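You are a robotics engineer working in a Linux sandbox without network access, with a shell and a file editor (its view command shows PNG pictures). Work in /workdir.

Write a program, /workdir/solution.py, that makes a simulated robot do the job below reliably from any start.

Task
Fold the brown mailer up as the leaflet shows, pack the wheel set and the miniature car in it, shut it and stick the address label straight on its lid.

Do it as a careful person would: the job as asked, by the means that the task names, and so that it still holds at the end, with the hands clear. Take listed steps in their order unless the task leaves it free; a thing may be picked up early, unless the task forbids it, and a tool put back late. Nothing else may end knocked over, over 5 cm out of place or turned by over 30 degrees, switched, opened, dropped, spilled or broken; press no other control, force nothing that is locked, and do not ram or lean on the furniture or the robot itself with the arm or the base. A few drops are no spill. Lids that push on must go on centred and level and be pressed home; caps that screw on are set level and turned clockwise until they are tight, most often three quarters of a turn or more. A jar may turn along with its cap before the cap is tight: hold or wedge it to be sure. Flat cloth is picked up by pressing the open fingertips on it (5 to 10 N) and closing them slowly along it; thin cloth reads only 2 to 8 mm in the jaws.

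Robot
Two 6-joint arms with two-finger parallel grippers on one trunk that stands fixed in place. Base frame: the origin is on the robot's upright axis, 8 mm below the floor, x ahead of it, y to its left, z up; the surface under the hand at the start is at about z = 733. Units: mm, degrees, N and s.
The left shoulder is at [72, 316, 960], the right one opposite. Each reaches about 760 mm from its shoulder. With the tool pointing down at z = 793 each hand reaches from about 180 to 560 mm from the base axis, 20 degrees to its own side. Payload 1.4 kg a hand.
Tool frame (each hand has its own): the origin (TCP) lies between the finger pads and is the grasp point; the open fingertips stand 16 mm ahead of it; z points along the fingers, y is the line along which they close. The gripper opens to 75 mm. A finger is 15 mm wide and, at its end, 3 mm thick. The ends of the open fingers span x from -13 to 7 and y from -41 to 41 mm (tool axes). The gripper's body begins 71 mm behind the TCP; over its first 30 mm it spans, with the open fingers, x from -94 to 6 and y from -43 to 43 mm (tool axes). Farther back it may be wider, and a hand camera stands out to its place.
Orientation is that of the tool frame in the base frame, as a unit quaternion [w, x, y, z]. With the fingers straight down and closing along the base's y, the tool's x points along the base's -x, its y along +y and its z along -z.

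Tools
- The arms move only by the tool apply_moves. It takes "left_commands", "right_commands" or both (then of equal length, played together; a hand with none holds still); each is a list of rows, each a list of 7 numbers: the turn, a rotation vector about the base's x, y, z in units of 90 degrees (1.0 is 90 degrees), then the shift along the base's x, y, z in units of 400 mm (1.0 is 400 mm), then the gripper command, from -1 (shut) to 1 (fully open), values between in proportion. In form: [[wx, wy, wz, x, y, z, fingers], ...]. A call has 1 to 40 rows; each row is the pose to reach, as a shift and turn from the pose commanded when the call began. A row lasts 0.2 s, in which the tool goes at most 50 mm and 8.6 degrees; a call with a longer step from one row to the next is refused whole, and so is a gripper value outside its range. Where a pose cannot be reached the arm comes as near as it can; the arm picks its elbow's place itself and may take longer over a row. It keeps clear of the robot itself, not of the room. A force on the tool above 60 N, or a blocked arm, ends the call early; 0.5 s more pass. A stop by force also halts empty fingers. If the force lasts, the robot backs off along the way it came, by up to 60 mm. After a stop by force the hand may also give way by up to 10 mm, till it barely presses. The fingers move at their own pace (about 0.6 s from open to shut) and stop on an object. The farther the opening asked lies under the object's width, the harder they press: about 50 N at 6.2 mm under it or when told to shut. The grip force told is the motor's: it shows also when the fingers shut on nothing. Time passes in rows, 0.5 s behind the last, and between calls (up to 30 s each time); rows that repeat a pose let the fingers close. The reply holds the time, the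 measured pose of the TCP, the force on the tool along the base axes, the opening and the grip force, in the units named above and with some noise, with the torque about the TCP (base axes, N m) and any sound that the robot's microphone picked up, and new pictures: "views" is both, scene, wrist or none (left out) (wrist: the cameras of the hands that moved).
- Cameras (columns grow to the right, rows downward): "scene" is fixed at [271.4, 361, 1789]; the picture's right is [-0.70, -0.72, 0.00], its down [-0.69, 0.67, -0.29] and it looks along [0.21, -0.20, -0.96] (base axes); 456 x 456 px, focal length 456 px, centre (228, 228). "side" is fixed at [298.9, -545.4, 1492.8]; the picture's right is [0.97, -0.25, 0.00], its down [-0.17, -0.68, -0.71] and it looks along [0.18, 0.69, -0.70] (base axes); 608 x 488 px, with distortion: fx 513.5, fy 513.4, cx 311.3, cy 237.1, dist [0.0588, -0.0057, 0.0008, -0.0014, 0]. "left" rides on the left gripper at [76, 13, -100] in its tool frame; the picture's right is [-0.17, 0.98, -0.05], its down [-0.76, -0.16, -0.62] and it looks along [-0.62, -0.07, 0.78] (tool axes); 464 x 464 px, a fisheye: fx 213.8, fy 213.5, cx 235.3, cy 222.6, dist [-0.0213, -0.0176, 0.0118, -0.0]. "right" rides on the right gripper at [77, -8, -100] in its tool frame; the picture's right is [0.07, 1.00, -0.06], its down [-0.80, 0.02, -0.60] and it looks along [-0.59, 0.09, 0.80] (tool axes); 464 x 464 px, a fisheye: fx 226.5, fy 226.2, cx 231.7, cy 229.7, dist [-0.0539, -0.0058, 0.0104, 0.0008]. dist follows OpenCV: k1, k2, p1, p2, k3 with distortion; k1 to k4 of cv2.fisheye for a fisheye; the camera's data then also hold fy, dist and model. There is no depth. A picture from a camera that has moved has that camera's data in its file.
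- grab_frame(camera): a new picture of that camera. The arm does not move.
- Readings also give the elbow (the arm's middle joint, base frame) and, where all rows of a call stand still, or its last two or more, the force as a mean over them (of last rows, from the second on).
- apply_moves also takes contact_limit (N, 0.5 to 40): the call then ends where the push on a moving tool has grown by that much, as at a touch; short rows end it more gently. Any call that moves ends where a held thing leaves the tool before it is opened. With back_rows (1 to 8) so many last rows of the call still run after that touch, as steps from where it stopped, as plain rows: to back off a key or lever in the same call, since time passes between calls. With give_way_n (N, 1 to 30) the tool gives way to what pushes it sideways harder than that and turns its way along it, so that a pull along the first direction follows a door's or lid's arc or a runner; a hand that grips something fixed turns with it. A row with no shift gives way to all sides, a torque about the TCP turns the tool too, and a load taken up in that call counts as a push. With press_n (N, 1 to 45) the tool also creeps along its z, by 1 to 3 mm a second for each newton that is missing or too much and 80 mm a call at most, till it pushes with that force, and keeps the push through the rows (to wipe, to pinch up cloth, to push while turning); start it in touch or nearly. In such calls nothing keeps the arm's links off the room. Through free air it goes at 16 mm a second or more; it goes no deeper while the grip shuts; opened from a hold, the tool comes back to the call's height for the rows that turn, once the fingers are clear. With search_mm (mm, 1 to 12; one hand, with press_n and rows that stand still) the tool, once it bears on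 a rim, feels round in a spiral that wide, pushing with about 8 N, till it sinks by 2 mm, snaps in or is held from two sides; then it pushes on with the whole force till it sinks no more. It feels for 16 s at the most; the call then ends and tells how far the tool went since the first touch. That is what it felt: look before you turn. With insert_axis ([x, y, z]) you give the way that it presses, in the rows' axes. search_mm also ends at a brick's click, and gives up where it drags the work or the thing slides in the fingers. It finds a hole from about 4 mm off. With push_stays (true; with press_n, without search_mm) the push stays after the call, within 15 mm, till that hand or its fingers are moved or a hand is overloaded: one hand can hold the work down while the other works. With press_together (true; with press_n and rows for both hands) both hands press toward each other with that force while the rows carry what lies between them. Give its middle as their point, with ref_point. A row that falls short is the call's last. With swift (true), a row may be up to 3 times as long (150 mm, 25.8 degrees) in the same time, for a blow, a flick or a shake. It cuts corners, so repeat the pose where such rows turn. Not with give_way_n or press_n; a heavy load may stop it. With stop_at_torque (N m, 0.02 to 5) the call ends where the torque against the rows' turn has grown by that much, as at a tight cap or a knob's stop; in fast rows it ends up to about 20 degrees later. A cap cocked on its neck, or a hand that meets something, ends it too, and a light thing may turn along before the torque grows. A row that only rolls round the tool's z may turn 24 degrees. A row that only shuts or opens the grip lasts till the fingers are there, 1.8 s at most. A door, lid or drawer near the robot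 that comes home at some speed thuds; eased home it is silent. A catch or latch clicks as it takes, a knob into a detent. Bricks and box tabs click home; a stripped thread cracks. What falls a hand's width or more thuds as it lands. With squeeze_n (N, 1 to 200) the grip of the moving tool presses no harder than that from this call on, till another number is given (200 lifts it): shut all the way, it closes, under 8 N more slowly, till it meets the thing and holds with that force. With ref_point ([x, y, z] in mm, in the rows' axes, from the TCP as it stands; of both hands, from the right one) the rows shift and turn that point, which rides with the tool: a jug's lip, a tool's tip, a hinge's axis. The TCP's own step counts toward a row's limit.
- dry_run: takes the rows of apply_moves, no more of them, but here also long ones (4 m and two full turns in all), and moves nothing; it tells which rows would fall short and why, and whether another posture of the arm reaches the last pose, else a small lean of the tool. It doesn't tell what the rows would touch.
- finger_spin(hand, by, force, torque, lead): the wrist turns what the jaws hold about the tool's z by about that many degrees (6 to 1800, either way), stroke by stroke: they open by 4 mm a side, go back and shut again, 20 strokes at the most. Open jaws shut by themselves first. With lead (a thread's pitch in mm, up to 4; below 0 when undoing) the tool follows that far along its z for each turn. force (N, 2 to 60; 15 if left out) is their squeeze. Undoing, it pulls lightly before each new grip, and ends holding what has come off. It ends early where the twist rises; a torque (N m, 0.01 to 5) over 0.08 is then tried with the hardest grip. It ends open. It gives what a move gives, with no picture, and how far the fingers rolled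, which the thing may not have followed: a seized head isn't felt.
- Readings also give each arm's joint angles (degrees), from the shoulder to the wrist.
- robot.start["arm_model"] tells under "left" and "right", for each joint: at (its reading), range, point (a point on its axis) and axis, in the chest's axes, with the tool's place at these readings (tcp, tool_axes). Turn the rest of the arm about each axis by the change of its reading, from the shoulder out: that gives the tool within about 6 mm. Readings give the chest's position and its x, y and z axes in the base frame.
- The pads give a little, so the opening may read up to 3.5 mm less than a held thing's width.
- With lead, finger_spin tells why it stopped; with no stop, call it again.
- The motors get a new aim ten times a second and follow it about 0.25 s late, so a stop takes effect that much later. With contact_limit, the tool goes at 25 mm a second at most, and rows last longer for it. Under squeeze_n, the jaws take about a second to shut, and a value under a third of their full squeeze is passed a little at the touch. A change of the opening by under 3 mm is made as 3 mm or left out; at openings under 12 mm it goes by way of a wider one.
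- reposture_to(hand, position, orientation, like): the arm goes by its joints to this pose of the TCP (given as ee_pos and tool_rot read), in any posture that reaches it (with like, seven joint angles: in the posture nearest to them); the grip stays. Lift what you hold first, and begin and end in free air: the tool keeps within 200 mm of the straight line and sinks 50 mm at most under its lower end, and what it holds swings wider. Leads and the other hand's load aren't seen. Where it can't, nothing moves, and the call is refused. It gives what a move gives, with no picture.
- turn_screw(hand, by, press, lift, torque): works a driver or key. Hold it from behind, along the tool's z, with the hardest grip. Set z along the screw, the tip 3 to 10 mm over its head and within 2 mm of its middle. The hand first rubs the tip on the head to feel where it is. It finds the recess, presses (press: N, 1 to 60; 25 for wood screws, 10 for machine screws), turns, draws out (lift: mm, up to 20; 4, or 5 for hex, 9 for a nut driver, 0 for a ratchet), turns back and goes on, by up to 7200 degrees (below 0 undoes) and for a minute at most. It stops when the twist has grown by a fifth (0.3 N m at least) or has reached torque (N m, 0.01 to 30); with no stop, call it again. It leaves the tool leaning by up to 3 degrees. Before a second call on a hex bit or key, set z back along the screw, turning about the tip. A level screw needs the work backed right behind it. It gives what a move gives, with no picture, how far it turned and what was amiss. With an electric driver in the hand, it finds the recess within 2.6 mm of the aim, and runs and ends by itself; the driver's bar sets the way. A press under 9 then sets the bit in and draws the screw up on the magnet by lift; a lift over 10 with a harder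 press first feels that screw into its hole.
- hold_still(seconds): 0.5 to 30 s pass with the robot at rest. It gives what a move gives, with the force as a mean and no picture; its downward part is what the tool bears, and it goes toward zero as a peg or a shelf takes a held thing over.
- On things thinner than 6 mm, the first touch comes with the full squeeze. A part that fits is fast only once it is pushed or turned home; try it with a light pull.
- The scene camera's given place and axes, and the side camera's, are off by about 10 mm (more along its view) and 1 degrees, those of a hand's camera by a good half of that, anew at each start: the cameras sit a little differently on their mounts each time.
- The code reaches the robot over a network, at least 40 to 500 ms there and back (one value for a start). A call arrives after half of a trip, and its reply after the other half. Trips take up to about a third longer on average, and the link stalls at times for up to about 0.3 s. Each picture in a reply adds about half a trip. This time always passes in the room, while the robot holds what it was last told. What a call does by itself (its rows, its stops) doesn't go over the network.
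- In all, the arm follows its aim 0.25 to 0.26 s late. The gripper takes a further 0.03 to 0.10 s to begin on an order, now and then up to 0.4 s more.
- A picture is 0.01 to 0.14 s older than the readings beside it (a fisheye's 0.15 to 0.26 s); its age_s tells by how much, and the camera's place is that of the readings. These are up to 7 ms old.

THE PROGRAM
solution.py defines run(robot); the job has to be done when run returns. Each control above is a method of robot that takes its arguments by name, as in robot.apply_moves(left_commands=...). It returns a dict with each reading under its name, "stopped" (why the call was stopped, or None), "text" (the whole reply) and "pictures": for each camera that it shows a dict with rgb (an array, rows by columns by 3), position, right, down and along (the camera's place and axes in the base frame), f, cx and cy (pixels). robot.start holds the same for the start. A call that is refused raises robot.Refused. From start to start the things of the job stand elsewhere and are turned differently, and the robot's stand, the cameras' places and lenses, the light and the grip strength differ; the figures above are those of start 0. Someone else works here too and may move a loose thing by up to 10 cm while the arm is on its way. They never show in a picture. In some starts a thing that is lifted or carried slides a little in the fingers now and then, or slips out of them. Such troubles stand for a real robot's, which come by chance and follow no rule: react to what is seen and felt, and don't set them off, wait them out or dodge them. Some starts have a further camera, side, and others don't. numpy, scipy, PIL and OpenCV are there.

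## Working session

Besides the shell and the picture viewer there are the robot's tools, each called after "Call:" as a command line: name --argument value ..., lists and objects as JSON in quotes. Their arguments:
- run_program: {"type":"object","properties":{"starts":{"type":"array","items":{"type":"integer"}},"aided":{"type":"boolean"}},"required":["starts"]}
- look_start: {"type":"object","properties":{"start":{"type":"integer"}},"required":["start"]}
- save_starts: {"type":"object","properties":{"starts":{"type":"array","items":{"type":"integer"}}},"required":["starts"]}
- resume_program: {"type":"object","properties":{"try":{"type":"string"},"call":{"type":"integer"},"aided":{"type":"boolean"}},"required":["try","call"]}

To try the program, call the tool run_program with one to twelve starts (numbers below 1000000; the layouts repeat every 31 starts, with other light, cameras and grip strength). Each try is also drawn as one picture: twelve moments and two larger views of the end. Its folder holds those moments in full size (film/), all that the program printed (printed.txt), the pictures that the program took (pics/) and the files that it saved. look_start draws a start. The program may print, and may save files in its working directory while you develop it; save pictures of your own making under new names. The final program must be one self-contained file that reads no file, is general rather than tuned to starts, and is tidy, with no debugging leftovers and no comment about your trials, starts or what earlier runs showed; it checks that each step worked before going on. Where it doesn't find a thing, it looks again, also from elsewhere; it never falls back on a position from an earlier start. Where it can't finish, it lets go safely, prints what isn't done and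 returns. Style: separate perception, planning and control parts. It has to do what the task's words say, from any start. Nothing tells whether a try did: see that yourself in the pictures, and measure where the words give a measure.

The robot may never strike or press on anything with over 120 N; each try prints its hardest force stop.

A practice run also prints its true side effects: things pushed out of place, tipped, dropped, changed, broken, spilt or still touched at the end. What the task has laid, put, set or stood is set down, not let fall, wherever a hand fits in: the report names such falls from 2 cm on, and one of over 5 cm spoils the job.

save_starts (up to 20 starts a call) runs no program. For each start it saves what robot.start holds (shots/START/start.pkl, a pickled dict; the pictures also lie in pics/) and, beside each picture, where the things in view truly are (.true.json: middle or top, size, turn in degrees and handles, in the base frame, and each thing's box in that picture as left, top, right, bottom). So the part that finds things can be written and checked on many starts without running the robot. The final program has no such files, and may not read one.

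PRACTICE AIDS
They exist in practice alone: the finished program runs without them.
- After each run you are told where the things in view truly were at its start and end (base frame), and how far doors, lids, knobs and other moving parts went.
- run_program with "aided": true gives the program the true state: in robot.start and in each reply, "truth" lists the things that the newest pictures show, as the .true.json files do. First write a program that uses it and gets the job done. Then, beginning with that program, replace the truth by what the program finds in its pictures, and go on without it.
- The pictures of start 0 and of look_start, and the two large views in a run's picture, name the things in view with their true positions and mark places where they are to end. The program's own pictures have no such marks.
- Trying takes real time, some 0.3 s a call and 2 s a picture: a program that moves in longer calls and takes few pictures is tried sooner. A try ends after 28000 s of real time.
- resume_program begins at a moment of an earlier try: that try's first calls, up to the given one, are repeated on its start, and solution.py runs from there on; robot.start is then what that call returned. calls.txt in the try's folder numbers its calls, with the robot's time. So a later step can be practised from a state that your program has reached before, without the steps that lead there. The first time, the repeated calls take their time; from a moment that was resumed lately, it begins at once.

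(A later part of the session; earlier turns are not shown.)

```bash
cd /workdir && sed -n 291,545p src/70_job.py
```

```text
        self.clear_the_way([self.mailer.pose])
        self.calibrate(WORKING_VIEWS, 210)

    def stroke(self, cage, route):
        def both(speed, *stops, **options):
            return self.arms.move({hand: [cage.step(hand, *stop) for stop in stops] for hand in HANDS}, speed, **options)

        def strayed(pose):
            return np.any(np.greater(self.mailer.pose.gap(pose), (25, 12)))

        self.inspect(HANDS, BALANCE_POINT)
        if strayed(route[0]):
            return
        pose = self.mailer.pose
        both(FAST, (pose, 100, 10), (pose, 30, 10))
        both(SLOW, (pose, 0, 10), (pose, -3, 10, 3), rest=2)
        both(CREEP, (pose, -3, 1, 1.5), rest=1)
        for start in range(1, len(route), 5):
            poses = route[start:start + 5]
            reply, pose = both(SLOW, *[(pose, -3, 1, 1.5) for pose in poses], rest=2, views='wrist'), poses[-1]
            fit = self.fit([self.picture(hand, reply) for hand in HANDS], Mailer(pose), {})
            self.mailer = fit.mailer if fit.good else Mailer(pose)
            if strayed(pose) or not fit.good:
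                break
        both(SLOW, (pose, 2, 3), (pose, 20, 5))
        both(FAST, (pose, 120, 10))

    def prise_up(self, hand, panel, name, target, hold=None):
        for _ in self.tries('the %s could not be bent up' % name, 4):
            if self.mailer.angles.get(name, 0) > 8:
                return
            with self.guarded():
                if hold:
                    self.take_hold(hold)
                self.inspect([hand], target)
                self.play(prise(hand, panel))
            self.inspect([hand], target, {name: 16}, spread=16)

    def prise_edges(self):
        for hand, panel, target in ((LEFT, 'flap', (0, 150, 0)), (RIGHT, 'front', (0, -40, 0))):
            self.retire(OTHER[hand])
            self.prise_up(hand, panel, panel, target)

    def fold_back_wall(self):
        self.play([beside_long_wall(LEFT)])
        for attempt in self.tries('the back wall does not stay up', 4):
            with self.guarded():
                if self.mailer.angles.get('back', 0) < 55:
                    self.take_hold(HOLD_FOR_LID)
                    self.inspect([LEFT], (0, 150, 0))
                    self.play(take_flap() + swing_lid())
                    self.release_hold(12)
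                self.take_hold(HOLD_FOR_BACK_WALL)
                self.play(set_back_wall(1 + 0.3 * attempt))
                self.release_hold()
            angle = self.inspect(HANDS, (0, 50, 40), {'back': 88, 'lid': 0, 'flap': -10, 'left back ear': -25, 'right back ear': -25})['back']
            self.play([beside_long_wall(LEFT)])
            if angle > 85 - attempt:
                return

    def fold_front_wall(self):
        self.play([beside_long_wall(RIGHT)])
        for attempt in self.tries('the front wall does not stay up', 4):
            with self.guarded():
                self.take_hold(HOLD_FOR_FRONT_WALL)
                self.play(set_front_wall(1 + 0.3 * attempt))
            if self.inspect([RIGHT], (0, -110, 20), {'front': 88, 'left front ear': -25, 'right front ear': -25})['front'] > 85 - attempt:
                return

    def bring_to(self, station):
        """Slides the box by its front wall."""
        goal = self.stations[station]
        for _ in self.tries('the mailer could not be moved into place', 4):
            if self.is_at(station):
                return
            with self.guarded():
                self.release_hold()
                self.retire(RIGHT)
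                self.take_hold(GRIP_FOR_TURNING)
                held = GRIP_FOR_TURNING[-1].steps[-1]
                self.arms.move({LEFT: [held.within(self.mailer.pose.toward(goal, k / 8)) for k in range(1, 9)]}, BRISK, rest=1)
                self.mailer = Mailer(goal, self.mailer.angles)
                self.release_hold()
            self.inspect(HANDS, (0, 0, 30))

    def fold_ears(self, hand, hold):
        target = (60 * END[hand], 0, 20)
        self.prise_up(hand, 'inner', hand + ' inner', (100 * END[hand], 0, 10), hold)
        for _ in self.tries('the %s ears do not stay in' % hand):
            loose = [wall for wall in ('back', 'front') if self.mailer.angles['%s %s ear' % (hand, wall)] < 60]
            if not loose:
                return
            with self.guarded():
                self.take_hold(hold)
                for wall in loose:
                    self.play(fold_ear(hand, wall))
            self.inspect([hand], target, {'%s %s ear' % (hand, wall): 95 for wall in loose}, spread=10)

    def fold_left_ears(self):
        self.bring_to(LEFT)
        self.play([beside_end(LEFT)])
        self.fold_ears(LEFT, HOLD_FOR_EARS)
        self.take_hold(HOLD_FOR_EARS)
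        self.play(draw_walls_in(LEFT) + [beside_end(LEFT)])

    def roll_left_wall(self):
        self.lock_end_wall(LEFT, HOLD_FOR_ROLLING)

    def fold_right_ears(self):
        self.bring_to(RIGHT)
        self.release_hold()
        self.play([beside_end(RIGHT)])
        self.fold_ears(RIGHT, HOLD_BY_LEFT_WALL)

    def roll_right_wall(self):
        self.lock_end_wall(RIGHT, HOLD_BY_LEFT_WALL)

    def lock_end_wall(self, hand, hold):
        panels = [hand + ' ' + panel for panel in ('outer', 'top', 'inner')]
        for _ in self.tries('the %s end wall does not lock' % hand, 4):
            if self.mailer.angles.get(panels[0], 0) > 80:
                return
            self.arms.sounds = ''
            with self.guarded():
                self.take_hold(hold)
                self.inspect([hand], (100 * END[hand], 0, 10))
                self.play(roll_end_wall(hand, lying=self.mailer.angles.get(panels[0], 0) < 25))
                self.press_tabs_home(hand)
                self.play(leave_end_wall(hand))
            if 'click' in self.arms.sounds:
                self.mailer = self.mailer.folded(dict.fromkeys(panels + [hand + ' front ear', hand + ' back ear'], 90))
                self.inspect([hand], (70 * END[hand], 0, 20))
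            else:
                self.inspect([hand], (100 * END[hand], 0, 20), dict(zip(panels, (52, 36, 68))), 20)

    def press_tabs_home(self, hand):
        for _ in range(3):
            self.play(square_end_wall(hand))
            if self.arms[hand].width < 2 * CARD:
                return
            for up in range(2, 15, 2):
                if self.arms[hand].width > 10.2:
                    self.play(ease_end_wall(hand, up))
            for force in (28, 44):
                self.play(press_end_wall(hand, force))
                if 'click' in self.arms.sounds:
                    return

    def pack(self):
        self.release_hold()
        self.retire(RIGHT)
        for _ in self.tries('the goods could not be packed', 8):
            self.inspect([LEFT], (-20, 0, 20))
            self.bring_to('packing')
            picture, = self.look({LEFT: self.mailer.pose @ pointing((55, -15, 135), -X, (-10, -12))})
            outside = [name for name in PACKING_PLACES if not shows_inside(name, picture, self.palettes[LEFT], self.mailer)]
            self.play([beside_end(LEFT)])
            if not outside:
                return
            self.goods = {name: self.goods[name] for name in outside if name in self.goods}
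            self.pack_good(outside[0])

    def pack_good(self, name):
        grasp, box = self.pick_up(name), self.mailer.pose
        if grasp.lean < PACKING_LEAN:
            return self.park(name, grasp, self.swept())
        inside = packing_pose(name, grasp)
        with self.guarded():
            self.carry([box @ pose for pose in way_into_box(box.inverse() @ grasp.pose, inside)], box @ inside)

    def crease_lid(self):
        """Bends the tuck flap and the wings square to the upright lid."""
        bent = {'lid': 0, 'flap': 0}
        for _ in self.tries('the flap and the wings do not stay bent', 8):
            angles = self.inspect(HANDS, (0, 0, 60), bent)
            slack = [hand for hand in HANDS if angles.get(hand + ' wing', 0) < 80]
            if angles['flap'] < 50:
                hand, moves, bent = LEFT, crease_flap(self.mailer.lid_lean, angles['flap']), {'lid': 0, 'flap': 75}
            elif slack:
                hand, moves, bent = slack[0], crease_wing(slack[0]), {'lid': 0, slack[0] + ' wing': 92}
            else:
                return
            self.bring_to('packing')
            with self.guarded():
                self.play([beside_end(hand)])
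                self.take_hold(HOLD_BY_FRONT_WALL[OTHER[hand]])
                self.play(moves)
                self.release_hold()

    def shut(self):
        self.bring_to('closing')
        for _ in self.tries('the lid does not stay shut', 4):
            with self.guarded():
                self.retire(RIGHT)
                self.play(shut_lid(self.mailer.lid_lean))
                self.let_go(LEFT, 150)
            if self.inspect(HANDS, (0, 0, 40), {'lid': 90, 'flap': 90})['lid'] > 84:
                return

    def stick_label(self):
        self.retire(LEFT)
        pinch = self.fetch_label()
        place = self.mailer.pose @ LABEL_PLACE
        self.play(pinch.lay() + PIN_LABEL + pinch.leave(), place)

    def fetch_label(self):
        """Peels the label off and holds it square over the lid."""
        for _ in self.tries('the label could not be taken from the feeder'):
            label, place = self.locate_label(), self.mailer.pose @ LABEL_PLACE
            pinch = plan_pinch(self.arms[RIGHT].errors, label, [place])
            self.play(pinch.peel(), label)
            for _ in range(4):
                self.play(pinch.show(), place)
                seen = self.sight_label(pinch.shown)
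                if not seen:
                    break
                if pinch.correct(seen) < 1:
                    return pinch
            self.retire(LEFT)

    def smooth_label(self):
        place = self.mailer.pose @ LABEL_PLACE
        self.let_go(LEFT)
        self.retire(RIGHT)
        self.play(SMOOTH_LABEL, place)
        seen = self.sight_label(Pose())
        if not seen or abs(seen.yaw) > 4:
            raise Failure('the label does not lie straight on the lid')

    STEPS = {survey: 'finding the things', slide_blank: 'laying the flat mailer out', prise_edges: 'lifting its edges',
             fold_back_wall: 'the back wall', fold_front_wall: 'the front wall', fold_left_ears: 'the left ears',
             roll_left_wall: 'the left end wall', fold_right_ears: 'the right ears', roll_right_wall: 'the right end wall',
             pack: 'packing the goods', crease_lid: 'bending the flap and the wings', shut: 'shutting the lid',
             stick_label: 'sticking the label on', smooth_label: 'smoothing the label down straight'}

    def do(self, step):
        for _ in self.tries('the arms were stopped again and again'):
            with self.guarded():
                return step(self)


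def run(robot):
    job = Job(robot)
    undone = dict(Job.STEPS)
    try:
        for step in Job.STEPS:
            job.do(step)
            del undone[step]
    except Failure as failure:
        print('Stopped: %s. Not done: %s.' % (failure, ', '.join(undone.values())))
    job.come_clear()
```

```bash
cd /workdir && cat src/50_paths.py src/52_folds.py
```

```text
# =====================================================================================================
# Planning: poses and paths of the fingertips
# =====================================================================================================

FAST, BRISK, SLOW, CREEP = 200.0, 100.0, 45.0, 20.0
FULL_SQUEEZE = 200


class Step:
    """A waypoint: pose of the fingertips, opening (None keeps it), and a force to exert so far behind the tips."""

    def __init__(self, pose, grip=None, push=(0, 0, 0), behind=0.0):
        self.pose, self.grip, self.push, self.behind = pose, grip, np.array(push, float), behind

    def toward(self, other, share):
        return Step(self.pose.toward(other.pose, share), self.grip + share * (other.grip - self.grip),
                    self.push + share * (other.push - self.push), max(self.behind, other.behind))

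    def within(self, frame):
        return Step(frame @ self.pose, self.grip, frame.R @ self.push, self.behind)


class Move:
    """Steps or poses for one hand in one go, then `rest` rows at rest; with `snap` the new opening is asked for at once."""

    def __init__(self, hand, steps, speed=SLOW, rest=0, snap=False, **options):
        self.hand, self.steps = hand, [step if isinstance(step, Step) else Step(step) for step in steps]
        self.options = dict(options, speed=speed, rest=rest, snap=snap)


def pointing(tip, camera, lean=(0, 0)):
    """Fingers down at a point, the camera on the given side, the hand leaning by so many degrees along x and y."""
    side = unit((camera[0], camera[1], 0))
    return Pose(tip, turn(np.cross(Z, (lean[0], lean[1], 0))) @ np.array([side, np.cross(side, Z), -Z]).T)


def viewing(arm, target, distance, camera, lean):
    """A pose from which the camera sees the target past the fingers; it lies nearer or farther where it has to."""
    homeward = unit((arm_foot(arm.hand) - target)[:2])
    poses = []
    for extra in sorted(range(-44, 50, 4), key=abs):
        pose = pointing(target, unit(camera[:2]) + max(extra, 0) / 80 * homeward, vec(*lean[:2]) + extra * homeward)
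        back = distance + 1.5 * max(extra, 0)
        poses.append(Pose(pose @ (0.25 * back - 47, 0, -back), pose.R))
    return max(poses, key=lambda pose: min(arm.reserves(pose).min(), JOINT_RESERVE + 1))


def resting(hand, table_height):
    return pointing((230, 500 * SIDE[hand], table_height + 250), (-1, -0.5 * SIDE[hand]))


FIRST_VIEWS = ((0, 25, 0), (75, 15, 15), (60, -10, 35), (0, 10, 40), (-80, 5, 25), (-70, 35, 0), (-10, 10, -12))
WORKING_VIEWS = ((0, 0, 0), (80, 20, 15), (75, -15, 15), (70, 0, 48), (0, 0, 45), (10, 32, 40), (-90, 0, 25), (-80, 45, 0),
                 (0, 45, 0), (0, 20, -15))


def calibration_views(arm, blank, views, distance):
    """Views of the blank; each is given as the camera's turn inward and the lean toward the robot and outward."""
    side, target = SIDE[arm.hand], blank.pose @ (0, 55, 0)
    axes = turn((bearing(target - arm_foot(arm.hand)) + 38 * side) * Z)
    return [viewing(arm, target, distance, axes @ (-cos(roll), -side * sin(roll), 0), axes @ (-back, side * out, 0))
            for roll, back, out in views]


# =====================================================================================================
# Planning: the folds, as moves in the mailer's frame
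#
# The long walls are folded with the lid toward the left arm, all the rest with the lid away from the robot.
# A crease keeps about two thirds of a bend that is held for some seconds, so each panel is taken far past its place.
# =====================================================================================================

CROSSWISE, FACING = 0.0, -90.0
NEAR_END, NEAR_SIDE = (-1, 0), (0, -1)
DWELL = 25


def spring(stiffness, angle, radius):
    """Force with which a panel pushes back, that far from its crease."""
    return stiffness * np.radians(np.clip(angle, 0, 0.42 * max(angle, 0) + 7)) / radius


def beside_long_wall(hand):
    return Move(hand, [Step(pointing((-30, 250 * SIDE[hand], 170), NEAR_END, (-10, 20 * SIDE[hand])), 0)], FAST)


def beside_end(hand, distance=230):
    return Move(hand, [Step(pointing((distance * END[hand], -40, 150), NEAR_SIDE, (15 * END[hand], -15)), 0)], FAST)


def hold_down(hand, spot, camera, lean, force, grip=0, height=40):
    tip = pointing((*spot, 0), camera, lean)
    tip.p[2] = CARD / 2 + np.abs(tip.R[2, :2]) @ (7, grip / 2 + 2.4)
    return [Move(hand, [Step(tip.shifted(height * Z), grip)], FAST), Move(hand, [tip.shifted(8 * Z)], BRISK),
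            Move(hand, [tip, Step(tip, grip, -force * Z)], rest=1)]


def prise(hand, panel):
    """One finger holds the card down just inside a crease; the other takes the panel by its edge and rolls it up."""
    end = END[hand]
    crease, outward, width, camera, lean = {
        'flap': (FLAP_HINGE * Y, Y, FLAP_EDGE - FLAP_HINGE, NEAR_END, (-10, 0)),
        'front': (vec(-45, -HALF_DEPTH, 0), -Y, 63.1, NEAR_END, (-24, 0)),
        'inner': (end * TOP_HINGE * X, end * X, INNER_EDGE - TOP_HINGE, NEAR_SIDE, (0, -22))}[panel]
    span, wide = min(width + 6.4, OPEN), min(width + 14, OPEN)

    def at(roll, grip, down=0.0, inward=0.0, out=0.0, up=0.0):
        rolled = turn(np.cross(outward, Z) * (roll - 2.3))
        axes = rolled @ pointing(Z, camera, lean).R
        tip = crease + (out - 6.4) * outward + (CARD / 2 + up + 7 * abs(axes[2, 0])) * Z + rolled @ outward * span / 2
        return Step(Pose(tip, axes), grip, -inward * outward - down * Z)

    return [Move(hand, [at(-4, span, out=7, up=90)], FAST), Move(hand, [at(-4, span, out=7, up=20)], BRISK),
            Move(hand, [at(-4, span, out=7, up=5), at(-4, span, 2, out=7, up=5)], rest=1),
            Move(hand, [at(-4, span, 1.5, 3 if panel == 'inner' else 1.5, up=5)], CREEP, rest=1),
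            Move(hand, [at(0, span, 3, 2), at(2, span, 30, 3)], rest=1),
            Move(hand, [at(roll, 0, 30) for roll in np.linspace(3, 44, 6)], snap=True, squeeze_n=9),
            Move(hand, [at(roll, 0, 30) for roll in (34, 24, 15)]),
            Move(hand, [at(15, wide, 10), at(15, wide, 5, out=3)], rest=2, snap=True, squeeze_n=FULL_SQUEEZE),
            Move(hand, [at(15, wide, out=3, up=5), at(15, wide, out=10, up=15), at(5, wide, out=10, up=90)], BRISK)]


def on_long_wall(outward, u, angle, radius, lean, push=1.0):
    """Shut fingers against the outside of the front or back wall."""
    along, inward = vec(0, outward * cos(angle), sin(angle)), vec(0, -outward * sin(angle), cos(angle))
    tip = vec(u, outward * HALF_DEPTH, 0) + radius * along - inward * (0, 4, 3)
    return Step(pointing(tip, NEAR_END, (0, outward * lean)), 0, push * spring(170, angle, radius) * inward)


def overfold(hand, u, sweep, effort):
    outward = SIDE[hand]
    lean = sweep[-1][2]
    pressed = Step(on_long_wall(outward, u, 151, 47, lean - 5).pose, 0, effort * vec(0, -7 * outward, -16))
    back = [on_long_wall(outward, u, angle, 47, np.interp(angle, [60, 145], [55, lean]), 0) for angle in (145, 130, 110, 90, 60)]
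    return [Move(hand, [on_long_wall(outward, u, *place) for place in sweep]), Move(hand, [pressed], rest=DWELL), Move(hand, back)]


def take_flap():
    def under(angle, grip, lean, radius=42):
        finger = vec(-30, FLAP_HINGE + radius * cos(angle), radius * sin(angle))
        return Step(pointing(finger + vec(0, -cos(lean), sin(lean)) * max(grip - CARD, 0) / 2, NEAR_END, (0, lean)), grip)

    outside = under(5, 22, 45, 70)
    return [Move(LEFT, [Step(outside.pose.shifted(40 * Z), 22)], FAST),
            Move(LEFT, [outside, under(7, 22, 45), under(25, 22, 48), under(38, 22, 52)]), Move(LEFT, [under(38, 0, 52)], rest=2)]


def swing_lid():
    """Raises the back wall by the flap, with lid and wall drawn taut, so that only the wall's own crease bends."""
    def at(angle, taut=1.0):
        along, lean = vec(0, cos(angle), sin(angle)), np.interp(angle, [0, 40, 130], [52, 50, 10]) if taut else 10
        tip = vec(-30, HALF_DEPTH, 0) + 166 * along + 42 * vec(0, sin(lean), cos(lean))
        return Step(pointing(tip, NEAR_END, (0, lean)), 0, taut * (6 * along + spring(170, angle, 120) * np.cross(X, along)))

    last = at(80, 0).pose
    return [Move(LEFT, [at(angle) for angle in range(0, 141, 10)], BRISK, rest=DWELL),
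            Move(LEFT, [at(angle, 0) for angle in range(130, 79, -10)], BRISK), Move(LEFT, [Step(last, 50)], rest=2),
            Move(LEFT, [last.shifted(60 * Z), last.shifted((0, 130, 50))], BRISK)]


def set_back_wall(effort):
    sweep = ((60, 47, 55, 0), (75, 45, 52, 0), (90, 45, 42, 0.4), (110, 45, 35, 0.8), (130, 45, 30), (140, 45, 25))
    return [Move(LEFT, [on_long_wall(1, -20, 40, 130, 45, 0), on_long_wall(1, -20, 45, 75, 55, 0)], FAST),
            *overfold(LEFT, -20, sweep, effort), beside_long_wall(LEFT)]


def set_front_wall(effort):
    outside = [pointing((45, -HALF_DEPTH - out, w), NEAR_END, (0, -45)) for out, w in ((78, 40), (73, 4), (58, 4))]
    sweep = ((20, 54, 55), (35, 50, 60), (50, 47, 55), (70, 45, 45), (90, 45, 40), (110, 45, 40), (125, 45, 40), (140, 45, 40))
    return [Move(RIGHT, [Step(outside[0], 0)], FAST), Move(RIGHT, outside[1:]), *overfold(RIGHT, 45, sweep, effort),
            beside_long_wall(RIGHT)]


def grip_front_wall(hand, u=45, w=42, lean=25, force=10):
    end = END[hand]
    tip = pointing((end * u, -HALF_DEPTH, w), (end, 0), (end * lean, 2))
    return [Move(hand, [Step(Pose((end * (u + 5), -56, 90), tip.R), 40)], FAST), Move(hand, [tip], BRISK),
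            Move(hand, [Step(tip, 0)], rest=3, squeeze_n=FULL_SQUEEZE), Move(hand, [Step(tip, 0, -force * Z)])]


def grip_end_wall(hand):
    tip = pointing((85 * END[hand], -5, 35), NEAR_SIDE, (0, -25))
    return [Move(hand, [Step(tip.shifted((0, -15, 55)), 36)], FAST), Move(hand, [tip], BRISK),
            Move(hand, [Step(tip, 0)], rest=3, squeeze_n=25), Move(hand, [Step(tip, 0, -12 * Z)])]


def fold_ear(hand, wall):
    end, outward = END[hand], {'front': -1, 'back': 1}[wall]
    leans = {'front': ((15, 15, 15, 15), (-30, -17, -10, 5)), 'back': ((30, 25, 20, 10), (5, -12, -20, -30))}[wall]

    def at(angle, radius=38, push=1.0, up=0.0):
        behind = vec(end * sin(angle), outward * cos(angle), 0)
        tip = vec(end * (EAR_HINGE + radius * cos(angle)), outward * (55 - radius * sin(angle)), 16 + up)
        lean = [np.interp(angle, [0, 60, 90, 150], values) for values in leans] * vec(end, 1)
        return Step(pointing(tip + behind * (CARD / 2 + np.abs(behind) @ (7, 2.4, 0)), (-end, -0.27), lean), 0,
                    -push * spring(57, angle, radius) * behind)

    return [Move(hand, [at(0, 100, up=70), at(-50, 70, up=60)], FAST), Move(hand, [at(-50, 50)], BRISK),
            Move(hand, [at(angle) for angle in range(-45, 91, 15)]), Move(hand, [at(angle) for angle in range(105, 166, 15)], rest=DWELL),
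            Move(hand, [at(angle, push=0) for angle in range(150, 89, -15)]), Move(hand, [at(90, push=0, up=65)], BRISK)]


def draw_walls_in(hand):
    """Folding the ears has eased the long walls outward; the fingers draw them back by the tops of the ears."""
    def at(angle, force=0.0, up=0.0):
        v, w = HALF_DEPTH + 64.5 * cos(angle + 35.5), 64.5 * sin(angle + 35.5) + 5 + up
        return Step(pointing((64 * END[hand], 0, w), (-END[hand], 0), (44 * END[hand], 0)), min(OPEN, 2 * v - 2), -force * Z)

    return [Move(hand, [Step(pointing((130 * END[hand], -20, 110), (-END[hand], 0), (35 * END[hand], 0)), 60), at(79, up=25)], FAST),
            Move(hand, [at(79), at(79, 8)], rest=2), Move(hand, [at(84, 8), at(88, 8)], CREEP, rest=3),
            Move(hand, [at(92, 8), at(96, 8)], CREEP, rest=3), Move(hand, [at(96), at(96, up=45)])]


def on_end_wall(hand, out, w, lean, span=0.0, push=(0, 0), tilt=1.0):
    """One finger so far outside an end of the floor and so high, the other one a span farther out."""
    end = END[hand]
    leaning = turn(end * lean * Y)
    axes = leaning @ pointing(Z, NEAR_SIDE, (0, -20 - 27 * tilt)).R
    tip = vec(end * (HALF_LENGTH + out), 38 * tilt - 8, w) + leaning @ (end * span / 2, 0, 0)
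    return Step(Pose(tip, axes), span, (end * push[0], 0, push[1]))


def astride_end_wall(hand, span=0.0, force=0.0, lean=0.0, up=0.0):
    """The fingers on both sides of the doubled wall, shut or a span apart, and the palm on its top."""
    width = max(span, 9.7)
    step = on_end_wall(hand, 2 - width * cos(lean), 20 + up + width * sin(lean), lean, width)
    return Step(step.pose, span, -force * Z, behind=74)


def roll_end_wall(hand, lying):
    """Raises the outer wall, from flat or from half up, and leads the inner wall down over the ears."""
    def between(inner, outer, push=(0, 0)):
        across = vec(*outer) - inner
        return on_end_wall(hand, *inner, -bearing(across), min(OPEN, np.hypot(*across)), push)

    under = [on_end_wall(hand, *place, tilt=0) for place in ((145, 45, 30), (140, 4, 30), (124, 4, 30), (114, 12, 38), (106, 24, 50))]
    up = [on_end_wall(hand, out, w, lean, 0, (-w / 150, out / 150), tilt)
          for out, w, lean, tilt in ((98, 42, 62, 0.1), (80, 68, 70, 0.4), (50, 90, 68, 0.8), (12, 103, 60, 1))]
    over = []
    for angle in range(15, 106, 15):
        out, w, radius = (np.interp(angle, [0, 90, 135], values) for values in ((4, 2, -2), (68, 66, 68), (40, 36, 39)))
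        outer = np.interp(angle, [15, 45, 135], [25, 8, 4]), np.interp(angle, [15, 90, 135], [50, 30, 15])
        over.append(between((out - radius * sin(angle), w + radius * cos(angle)), outer, (-2 * cos(angle), -2 * sin(angle))))
    over += [between((-34, 48), (3, 20), (1, -2)), between((-28, 38), (3, 18), (2, -3))]
    over += [astride_end_wall(hand, span, 3, lean) for span, lean in ((34, 30), (30, 20), (28, 10))]
    path = under + up + over if lying else [between((50, 90), (80, 22)), between((0, 98), (30, 30))] + over[2:]
    return [Move(hand, path[:1], FAST), Move(hand, path[1:])]


def square_end_wall(hand):
    """The palm bends the top strip square before the fingers shut; a slanting strip would wedge on the ears."""
    return [Move(hand, [astride_end_wall(hand, 28, 3)], rest=2, squeeze_n=FULL_SQUEEZE),
            Move(hand, [astride_end_wall(hand, 28, 20)], rest=DWELL), Move(hand, [astride_end_wall(hand, 28, 3)], rest=1),
            Move(hand, [astride_end_wall(hand, force=3)], rest=5, snap=True, squeeze_n=10)]


def ease_end_wall(hand, up):
    """The tabs jam on the floor unless the fingers draw the inner wall up a little as they squeeze it."""
    return [Move(hand, [astride_end_wall(hand, up=up)], rest=3, squeeze_n=min(50, 8 + 4 * up))]


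def press_end_wall(hand, force):
    """The palm presses the wall down, the fingers only guiding it, so that its tabs enter the floor."""
    light, hard = (astride_end_wall(hand, force=value) for value in (10, force))
    firm = light.toward(hard, 0.7)
    return [Move(hand, [light], rest=2, squeeze_n=6), Move(hand, [firm] * 5 + [hard] * 10 + [light], rest=2)]


def leave_end_wall(hand):
    free = [pointing((u * END[hand], v, w), NEAR_SIDE, (0, -25)) for u, v, w in ((80, -10, 40), (85, -25, 95))]
    return [Move(hand, [astride_end_wall(hand)]), Move(hand, [astride_end_wall(hand, 40)], rest=2, squeeze_n=FULL_SQUEEZE),
            Move(hand, free, BRISK)]


def flap_hinge(lid):
    return vec(0, HALF_DEPTH, HEIGHT) + (FLAP_HINGE - LID_HINGE) * vec(0, -sin(lid), cos(lid))


def on_flap(turned, lid, grip=0.0, out=0.0):
    """The left hand, from the end of the box, on the flap that is turned forward from upright."""
    return Step(Pose(flap_hinge(lid), turn(turned * X)) @ pointing((-35 - out, 0, 32 + 0.7 * out), X, (-55, 0)), grip)


def crease_flap(lid, flap):
    return [Move(LEFT, [on_flap(lid + flap, lid, 50, out=100)], FAST), Move(LEFT, [on_flap(lid + flap, lid, 50)], BRISK),
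            Move(LEFT, [on_flap(lid + flap, lid)], rest=3),
            Move(LEFT, [on_flap(*angles) for angles in np.linspace((lid + flap, lid), (86, -50), 9)], BRISK, rest=DWELL),
            Move(LEFT, [on_flap(80, lid) for lid in (-35, -20, -5, 8)], BRISK), Move(LEFT, [on_flap(78, -2), on_flap(78, -2, 50)], rest=2),
            Move(LEFT, [on_flap(78, -2, 50, out=110)], BRISK), Move(LEFT, [on_flap(5, 0, OPEN, out=130)], FAST)]


def crease_wing(hand):
    """One finger sweeps the wing round to the lid while the other backs the lid."""
    end = END[hand]

    def at(angle, push=1.0, out=0.0, radius=41):
        u, v = WING_HINGE + radius * cos(angle) + 4 * sin(angle) + out, HALF_DEPTH - radius * sin(angle) + 4 * cos(angle)
        span = OPEN if angle < 90 else min(OPEN, np.interp(angle, [90, 110], [75, 56]) - v)
        force = push * spring(110, angle, radius)
        return Step(pointing((end * u, v + span / 2, 123 + 0.6 * out), (-end, 0), (55 * end, 0)), span,
                    (-end * force * sin(angle), -force * max(cos(angle), 0), 0))

    return [Move(hand, [at(-20, out=60)], FAST), Move(hand, [at(-20)], BRISK), Move(hand, [at(angle) for angle in range(0, 91, 15)]),
            Move(hand, [at(angle) for angle in (*range(100, 161, 10), 165)], rest=DWELL),
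            Move(hand, [at(angle, 0) for angle in range(150, 89, -15)]), Move(hand, [at(90, 0, out=90)], BRISK)]


def shut_lid(start=0.0):
    """Astride the flap's crease the left hand bends the flap in behind the front wall; then it presses the lid down."""
    upright = pointing(Z, X, (-10, 0)).R

    def on_lid(lid):
        normal = vec(0, cos(lid), sin(lid))
        return flap_hinge(lid) + 45 * vec(0, sin(lid), -cos(lid)) + CARD / 2 * normal - 15 * X, normal

    def astride(lid, flap, wide=False, up=0.0):
        (behind, normal), along = on_lid(lid), vec(0, -sin(lid + flap), cos(lid + flap))
        on_the_flap = flap_hinge(lid) + (36 if wide else 31) * along - CARD / 2 * np.cross(X, along) - 15 * X
        leaning = turn(max(-12, bearing((behind - on_the_flap)[1:])) * X)
        span = OPEN if wide else min(OPEN, (behind - on_the_flap) @ normal / (leaning[:, 1] @ normal))
        return Step(Pose(on_the_flap + leaning[:, 1] * span / 2 + up * Z, leaning @ upright), span, -min(lid / 8, 2) * Z)

    def pressing(lid, lean, force, span=OPEN):
        (point, normal), leaning = on_lid(lid), turn(lean * X)
        return Step(Pose(point - leaning[:, 1] * span / 2, leaning @ upright), span, -force * normal)

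    tuck = [(start + 6, 95)] + [angles for angles in ((20, 105), (30, 113), (40, 118), (50, 120), (58, 118), (66, 110), (73, 101))
                                if angles[0] > start + 6]
    return [Move(LEFT, [Step(pointing((-170, -20, 230), X, (-30, 0)), OPEN), astride(start, 72, True, 25)], FAST),
            Move(LEFT, [astride(start + 3, 85, True)]), *[Move(LEFT, [astride(*angles)], rest=1) for angles in tuck],
            Move(LEFT, [pressing(75, 12, 3.5, 58), pressing(78, 3, 4)], rest=2),
            Move(LEFT, [pressing(85, 5, 5), pressing(90, 10, 6)], CREEP, rest=3),
            Move(LEFT, [pressing(90, 10, 20)], rest=DWELL), Move(LEFT, [pressing(90, 10, 0), pressing(70, 10, 0)])]


HOLD_FOR_LID = hold_down(RIGHT, (10, -20), NEAR_END, (0, -52), 35)
HOLD_FOR_BACK_WALL = hold_down(RIGHT, (-10, -46), NEAR_END, (0, -54), 25, height=12)
HOLD_FOR_FRONT_WALL = [Move(LEFT, [pointing((-50, v, w), NEAR_END, (-10, 0)) for v, w in ((130, 270), (-15, 265), (-15, 100))], FAST),
                       *hold_down(LEFT, (-50, 14), NEAR_END, (-12, -2), 45, height=50)]
HOLD_FOR_EARS = hold_down(RIGHT, (150, -15), NEAR_SIDE, (0, -22), 28, grip=40, height=80)
HOLD_FOR_ROLLING = hold_down(RIGHT, (45, -15), NEAR_SIDE, (20, -24), 20, height=80)
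HOLD_BY_LEFT_WALL = grip_end_wall(LEFT)
HOLD_BY_FRONT_WALL = {hand: grip_front_wall(hand) for hand in HANDS}
GRIP_FOR_TURNING = grip_front_wall(LEFT, u=30, w=32, lean=14, force=1)
```

```bash
cd /workdir && cat src/54_goods.py src/56_stations.py
```

```text
# =====================================================================================================
# Planning: the goods and the label
# =====================================================================================================

PACKING_LEAN, GRASP_HEIGHT = 30.0, 7.0
PACKING_PLACES = {WHEEL_SET: 24.0, CAR: -34.0}


class Grasp:
    """The left fingers across a good, leaning along it toward the camera's side."""

    def __init__(self, good, yaw, lean, roll=0.0):
        self.lean, self.opening = lean, min(OPEN, good.size[1] + 28)
        tip = pointing((-3, 0, GRASP_HEIGHT + abs(sin(roll)) * self.opening / 3), X, (lean, 0))
        self.hold = Pose(tip.p, turn(roll * X) @ tip.R)
        self.pose = level_pose(*good.pose.p, yaw) @ self.hold


def plan_grasp(arm, good, others, reserve):
    """The squarest grasp that the arm reaches with room for the fingers, one that leans enough for packing first; or None."""
    options = [(abs(lean - PACKING_LEAN) + 100 * (lean < PACKING_LEAN) + abs(skew) + 2 * abs(roll), good.pose.yaw + flip + skew, lean, roll)
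               for lean, flip, skew, roll in product((0, 10, 20, 30, 36, 42, 48), (0, 180), (0, -8, 8, -16, 16), (0, -5, 5, -10, 10))]
    for _, *angles in sorted(options):
        grasp = Grasp(good, *angles)
        if min(arm.reserves(grasp.pose.shifted(w * Z)).min() for w in (0, 50)) > reserve:
            for grasp.opening in (grasp.opening, good.size[1] + 14):
                if all(other.distance(grasp.pose @ gripper_hull(grasp.opening)).min() > 2 for other in others):
                    return grasp
    return None


def take_good(grasp):
    return [Move(LEFT, [Step(grasp.pose.shifted(60 * Z), grasp.opening)], FAST), Move(LEFT, [grasp.pose], BRISK, rest=1),
            Move(LEFT, [Step(grasp.pose, 0)], rest=5, squeeze_n=20)]


def set_good_down(pose, width):
    return [Move(LEFT, [pose.shifted(2 * Z)], rest=1, carrying=True), Move(LEFT, [Step(pose, 0, -3 * Z)], rest=1),
            Move(LEFT, [Step(pose.shifted(2 * Z), min(OPEN, width + 12))], rest=3, snap=True, squeeze_n=FULL_SQUEEZE),
            Move(LEFT, [pose.shifted(50 * Z), pose.shifted(85 * Z)], BRISK)]


def packing_pose(name, grasp):
    return level_pose(PACKING_PLACES[name], 1.3 * (grasp.lean - PACKING_LEAN) - 4, CARD, -90) @ grasp.hold


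def way_into_box(start, inside):
    """Round the left end of the box and over its end wall, in the box's frame."""
    round_the_end = [Pose((min(start.p[0], -230), start.p[1], 40), start.R)] if start.p[1] > 0 else []
    over = ((-210, -10, 60), (-160, -15, 92), (inside.p[0], -15, 92), inside.p + 45 * Z)
    return [start.shifted(33 * Z), *round_the_end, *[Pose(point, inside.R) for point in over]]


def rake(good):
    """Draws a good that lies too far off for a grasp toward the left shoulder."""
    homeward = unit((arm_foot(LEFT) - good.pose.p) * (1, 1, 0))
    behind = np.max((good.pose.p - good.footprint()) @ homeward)
    tip = pointing(good.pose.p - (behind + 24) * homeward + 6 * Z, np.cross(homeward, Z), 50 * homeward)
    return [Move(LEFT, [Step(tip.shifted(45 * Z), 0)], FAST), Move(LEFT, [tip, tip.shifted(110 * homeward)]),
            Move(LEFT, [tip.shifted(100 * homeward + 60 * Z)], BRISK)]


LABEL_PLACE = Pose((0, 0, 63))
PINCH_POINT = vec(0, -27, 0)


class Pinch:
    """The right fingers on the label's free end: the camera on one side, the hand swung aside in the plane of the jaws.

    Its moves are given in the frame of the label as it lies flat, on the feeder or on the lid.
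    """

    def __init__(self, side, swing, tilt):
        self.tilt, self.lowest = tilt, 12 + 0.3 * max(side * swing, 0)
        self.awkwardness = abs(swing) / 3 + tilt / 2 - 2 * side
        self.hold = pointing(PINCH_POINT, side * X, (0, -90)) @ Pose(R=turn(side * swing * Y))

    @staticmethod
    def label_at(v, w, tilt):
        return Pose((0, v, w), turn(-tilt * X)) @ Pose(-PINCH_POINT)

    def at(self, v, w, tilt, grip=0.0):
        """The lower fingertip at this place."""
        return Step(self.label_at(v, w, tilt) @ self.hold.shifted(grip / 2 * Z), grip)

    def peel(self):
        """The lower finger comes up from under the overhang, so that the label bends and isn't pushed end on."""
        under = 4 + 12 * sin(self.tilt) / cos(self.tilt)
        wide = (under + 9) / cos(self.tilt)
        return [Move(RIGHT, [self.at(-38, 40, self.tilt, wide)], FAST), Move(RIGHT, [self.at(-46, 5, self.tilt, wide)], BRISK),
                Move(RIGHT, [self.at(v, -under, self.tilt, wide) for v in (-44, -28)], rest=1),
                Move(RIGHT, [self.at(-16 - 10 * cos(self.tilt), 10 * sin(self.tilt), self.tilt)], CREEP, rest=4, squeeze_n=FULL_SQUEEZE),
                Move(RIGHT, [self.at(-28, 55, self.tilt)], CREEP), Move(RIGHT, [self.at(-28, 95, self.tilt)])]

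    def show(self):
        return [Move(RIGHT, [self.at(-15, 62, 32)], BRISK, rest=4)]

    def lay(self):
        path = [self.at(PINCH_POINT[1] + w ** 2 / 120, w, 27 + w / 8) for w in np.linspace(42, self.lowest, 4)]
        return [Move(RIGHT, path, rest=1)]

    def leave(self):
        path = [self.at(PINCH_POINT[1] + self.lowest ** 2 / 120 - back, self.lowest, 28, 8) for back in (0, 24)]
        return [Move(RIGHT, path[:1], rest=3), Move(RIGHT, path[1:], CREEP), Move(RIGHT, [path[1].pose.shifted((130, 10, 50))], BRISK)]

    def correct(self, seen):
        """Takes in where the label is seen while it is shown; gives how far it sat askew in the fingers."""
        aside, ahead, *_, skew = difference(self.shown, seen)
        self.hold = level_pose(aside, ahead, 0, skew).inverse() @ self.hold
        return abs(skew)

    shown = label_at(-15, 62, 36)


def plan_pinch(arm, label, places):
    """The squarest pinch that the arm reaches on the feeder and at one of the places where the label may have to go."""
    def lack(moves, frame):
        return max(JOINT_RESERVE + 2 - min(arm.reserves(frame @ step.pose).min() for move in moves for step in move.steps), 0)

    def cost(pinch):
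        return pinch.awkwardness + 5 * (lack(pinch.peel()[1:-1], label) + min(lack(pinch.lay() + pinch.leave()[:2], place) for place in places))

    return min((Pinch(*values) for values in product((1, -1), range(-60, 61, 10), (32, 40, 48, 55))), key=cost)


def press_label(u, v, lean):
    def at(w, force=0.0):
        return Step(pointing((u, v, w), NEAR_SIDE, (lean, 0)), 0, -force * Z)

    return [Move(LEFT, [at(18)], BRISK), Move(LEFT, [at(0), at(0, 8)], rest=2), Move(LEFT, [at(0), at(18)], BRISK)]


PIN_LABEL = press_label(0, 28, -25)[:2]
SMOOTH_LABEL = [move for u, v in ((0, 33), (0, 20), (0, 7), (0, -7), (0, -20), (0, -33), (20, -33), (20, 0), (20, 33), (-20, 33), (-20, 0), (-20, -33))
                for move in press_label(u, v, -15)]


# =====================================================================================================
# Planning: where on the table each part of the work is done, and how the flat blank gets there
# =====================================================================================================

FLAT_OUTLINE = np.vstack(Mailer(Pose()).rims())
BALANCE_POINT = vec(0, 55, 0)


class Workload:
    """What a series of moves asks of the mailer's place: reach, free room, and table under it."""

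    def __init__(self, moves, shapes, x, y, yaw):
        self.usual, self.tcps = level_pose(x, y, USUAL_TABLE_HEIGHT, yaw), {}
        for hand in HANDS:
            steps = [step for move in moves if move.hand == hand and move.options['speed'] < FAST for step in move.steps]
            tcps = [step.pose @ Pose(-TCP_TO_TIP) for step in steps] + [self.lead(hand, step) for step in steps if step.push.any()]
            self.tcps[hand] = np.array([tcp.p for tcp in tcps]), np.array([tcp.R for tcp in tcps])
        steps = [step for move in moves for step in move.steps]
        hull = np.vstack([step.pose @ np.vstack([gripper_hull(step.grip or 0), CAMERA_HULL]) for step in steps]
                         + [rim for angles in shapes for rim in Mailer(Pose(), angles).rims()])
        self.hull = 10 * np.unique(np.round(hull / 10), axis=0)
        self.feet = np.array([step.pose @ (0, side * (step.grip or 0) / 2, 0) for step in steps for side in (-1, 1)
                              if step.pose.p[2] < 10 and step.push[2] < -1] + [(u, v, 0) for u in (-70, 70) for v in (-50, 50)])

    def lead(self, hand, step):
        """Where the TCP has to be sent for the soft arm to give a step's push."""
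        step = step.within(self.usual)
        q = arm_joints(hand, step.pose @ -TCP_TO_TIP, step.pose.R)
        torques = push_torques(hand, q, step.pose @ (0, 0, -step.behind), step.push)
        return self.usual.inverse() @ arm_chain(hand, q + torques * (JOINT_GIVE + 1 / JOINT_STIFFNESS))[0]

    def cost(self, pose, table):
        short = np.concatenate([np.maximum(7 - reserves(hand, pose @ p, pose.R @ R).min(axis=1), 0)
                                for hand, (p, R) in self.tcps.items()])
        distance, angle = self.usual.gap(pose)
        return (0.3 * short.max() + 3 * short.mean() + max(20 - table.clearance(pose @ self.hull).min(), 0)
                + max(15 - table.margin(pose @ self.feet).min(), 0) + (distance / 80) ** 2 + (angle / 12) ** 2)


def workloads(pinch):
    walls_up = {'front': 90, 'back': 90}
    rolled = {hand: {hand + ' ' + panel: 90 for panel in ('front ear', 'back ear', 'outer', 'top', 'inner')} for hand in HANDS}

    def end_wall(hand):
        return prise(hand, 'inner') + fold_ear(hand, 'back') + fold_ear(hand, 'front') + roll_end_wall(hand, True) + square_end_wall(hand)

    walls = (prise(LEFT, 'flap') + prise(RIGHT, 'front') + HOLD_FOR_LID + take_flap() + swing_lid() + set_back_wall(1)
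             + HOLD_FOR_FRONT_WALL + set_front_wall(1) + GRIP_FOR_TURNING)
    packing = [packing_pose(name, Grasp(Block(Pose(), (75, 50, 20)), 0, PACKING_LEAN)) for name in PACKING_PLACES]
    packing = ([Move(LEFT, packing)] + crease_flap(0, 0)
               + [move for hand in HANDS for move in HOLD_BY_FRONT_WALL[hand] + crease_wing(hand)])
    closing = shut_lid() + [Move(move.hand, [step.within(LABEL_PLACE) for step in move.steps]) for move in pinch.lay() + PIN_LABEL + pinch.leave()[:2]]
    box = {**walls_up, **rolled[LEFT], **rolled[RIGHT]}
    return {'long walls': Workload(walls, [{}], 400, 0, CROSSWISE),
            LEFT: Workload(GRIP_FOR_TURNING + HOLD_FOR_EARS + HOLD_FOR_ROLLING + end_wall(LEFT) + draw_walls_in(LEFT), [walls_up], 420, 0, FACING),
            RIGHT: Workload(HOLD_BY_LEFT_WALL + end_wall(RIGHT), [{**walls_up, **rolled[LEFT]}], 420, 20, FACING),
            'packing': Workload(packing, [box], 420, 20, FACING),
            'closing': Workload(GRIP_FOR_TURNING + closing, [box], 440, 20, FACING)}


def plan_stations(loads, table):
    """A pose of the mailer for each workload; one that follows another keeps its pose unless a shift pays."""
    places = list(product(range(380, 561, 20), range(-100, 261, 20), range(-20, 41, 10)))
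    poses = {name: [level_pose(x, y, table.pose.p[2], load.usual.yaw + skew) for x, y, skew in places] for name, load in loads.items()}
    costs = {name: np.array([load.cost(pose, table) for pose in poses[name]]) for name, load in loads.items()}
    first, *later = loads
    groupings = [np.split(np.array(later, object), 1 + np.flatnonzero(shifts)) for shifts in product((0, 1), repeat=len(later) - 1)]
    best = min(groupings, key=lambda groups: sum(3 + sum(costs[name] for name in group).min() for group in groups))
    return {name: poses[name][np.argmin(sum(costs[member] for member in group))] for group in [[first]] + best for name in group}


class Cage:
    """Two facing nooks of the flat blank; with a fingertip in each, it has to follow the hands."""

    def __init__(self, left, right, risk):
        self.nooks, self.risk = {LEFT: left, RIGHT: right}, risk

    @staticmethod
    def stance(hand, tips):
        """For fingertips at these places: the way to the shoulder, the camera's side, and the lean that the reach asks for."""
        homeward = (arm_foot(hand) - tips) * (1, 1, 0)
        return unit(homeward), SIDE[hand] * np.cross(unit(homeward), Z), np.interp(np.linalg.norm(homeward, axis=-1), [420, 660], [0, 50])

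    def step(self, hand, blank, w, gap=1.0, down=0.0):
        """The fingertip's edge stays level where the hand leans, or it would ride up onto the card."""
        nook = self.nooks[hand]
        homeward, outward, lean = self.stance(hand, blank @ nook)
        axes = pointing(Z, outward, lean * homeward).R
        tip = nook + np.sign(nook) * (gap + np.abs(blank.R.T @ axes) @ (7, 2.4, 0)) + w * Z
        return Step(Pose(blank @ tip, axes), 0, -down * Z)

    def tolls(self, placed, table):
        """By how much the hands lack reach, room or table under them, for each pose of the blank."""
        lacks, arms = [], []
        for hand, nook in self.nooks.items():
            tips = placed(nook + 12 * np.sign(nook))
            homeward, outward, lean = self.stance(hand, tips)
            reach = np.linalg.norm((tips - arm_foot(hand))[..., :2], axis=-1)
            lacks += [(reach - 560) / 20, reach - 640, 240 - reach, 245 - tips[..., 0], 24 - table.margin(tips), 35 - table.clearance(tips),
                      35 - table.clearance(tips + lean[..., None] * (2 * homeward + 1.5 * outward))]
            arms.append([tips + share * (arm_foot(hand) - tips) * (1, 1, 0) for share in (0, 0.2, 0.4)])
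        lacks.append((235 - np.min([np.linalg.norm(left - right, axis=-1) for left, right in product(*arms)], axis=0)) / 2)
        return self.risk + toll(lacks)


def toll(lacks):
    return sum(np.maximum(lack / 5, 0) ** 2 for lack in lacks)


def cages():
    ear_and_wall, ear_and_wing, wing_and_flap = vec(135, HALF_DEPTH, 0), vec(102, 115, 0), vec(WING_HINGE, 210, 0)
    return [Cage(*(nook * (end, 1, 1), ear_and_wall * (-end, -1, 1))[::order], risk)
            for nook, risk in ((ear_and_wall, 0), (wing_and_flap, 1), (ear_and_wing, 1)) for end in (-1, 1) for order in (1, -1)]


def plan_strokes(start, goal, table):
    """Cages, each with a stretch of poses, that slide the flat blank to its goal past the feeder and without tipping it."""
    new_grip, all_cages = 12.0, cages()
    dx, dy, turned = np.meshgrid(np.arange(-200, 241, 20), np.arange(-320, 341, 20), np.arange(0, 360, 6), indexing='ij')
    x, y, yaw = goal.p[0] + dx, goal.p[1] + dy, goal.yaw + turned

    def placed(point):
        spots = x + 1j * y + np.exp(1j * np.radians(yaw)) * complex(*point[:2])
        return np.stack([spots.real, spots.imag, np.full(x.shape, start.p[2])], axis=-1)

    room = np.min([table.clearance(placed(point)) for point in FLAT_OUTLINE if np.hypot(*point[:2]) > 110], axis=0)
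    tolls = 1 + np.hypot(dx, dy) / 300 + toll([20 - room, 60 - table.margin(placed(BALANCE_POINT))])
    tolls = np.array([tolls + cage.tolls(placed, table) for cage in all_cages])
    there = (dx == 0) & (dy == 0) & (turned == 0)
    to_go = np.where(there, tolls, np.inf)
    for _ in range(90):
        to_go = np.minimum(to_go, tolls + minimum_filter(np.minimum(to_go, to_go.min(axis=0) + tolls + new_grip), (1, 3, 3, 3),
                                                         mode=3 * ['nearest'] + ['wrap']))
    cell = np.unravel_index(np.argmin(np.hypot(x - start.p[0], y - start.p[1]) + np.abs(wrap(yaw - start.yaw))), x.shape)
    strokes, pose = [], start
    while not there[cell]:
        cage, poses = np.argmin([costs[cell] for costs in to_go]), [pose]
        onward = np.minimum(to_go[cage], to_go.min(axis=0) + tolls[cage] + new_grip)
        while onward[cell] == to_go[cage][cell] and not there[cell]:
            near = np.ravel_multi_index(np.add(cell, list(product((0, -1, 1), repeat=3))).T, x.shape, ('clip', 'clip', 'wrap'))
            cell = np.unravel_index(near[np.argmin(onward.flat[near])], x.shape)
            pose = level_pose(x[cell], y[cell], start.p[2], yaw[cell])
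            poses.append(pose)
        strokes.append((all_cages[cage], poses))
    return strokes


def plan_parking(good, others, swept, table):
    """The nearest free place for a good, with its length toward the left shoulder."""
    spots = level_grid(level_pose(450, 300, table.pose.p[2], 0), 250, 450, 20).reshape(-1, 3)
    reach = np.linalg.norm((spots - arm_foot(LEFT))[:, :2], axis=1)
    room = np.min([swept.query(spots[:, :2])[0] - 65, table.margin(spots) - 55, table.clearance(spots) - 70, 610 - reach, reach - 290]
                  + [other.distance(spots) - 80 for other in others], axis=0)
    spot = spots[np.argmax(np.minimum(room, 15) - 0.03 * np.linalg.norm(spots - good.pose.p, axis=1))]
    return level_pose(*spot, bearing(arm_foot(LEFT) - spot))
```

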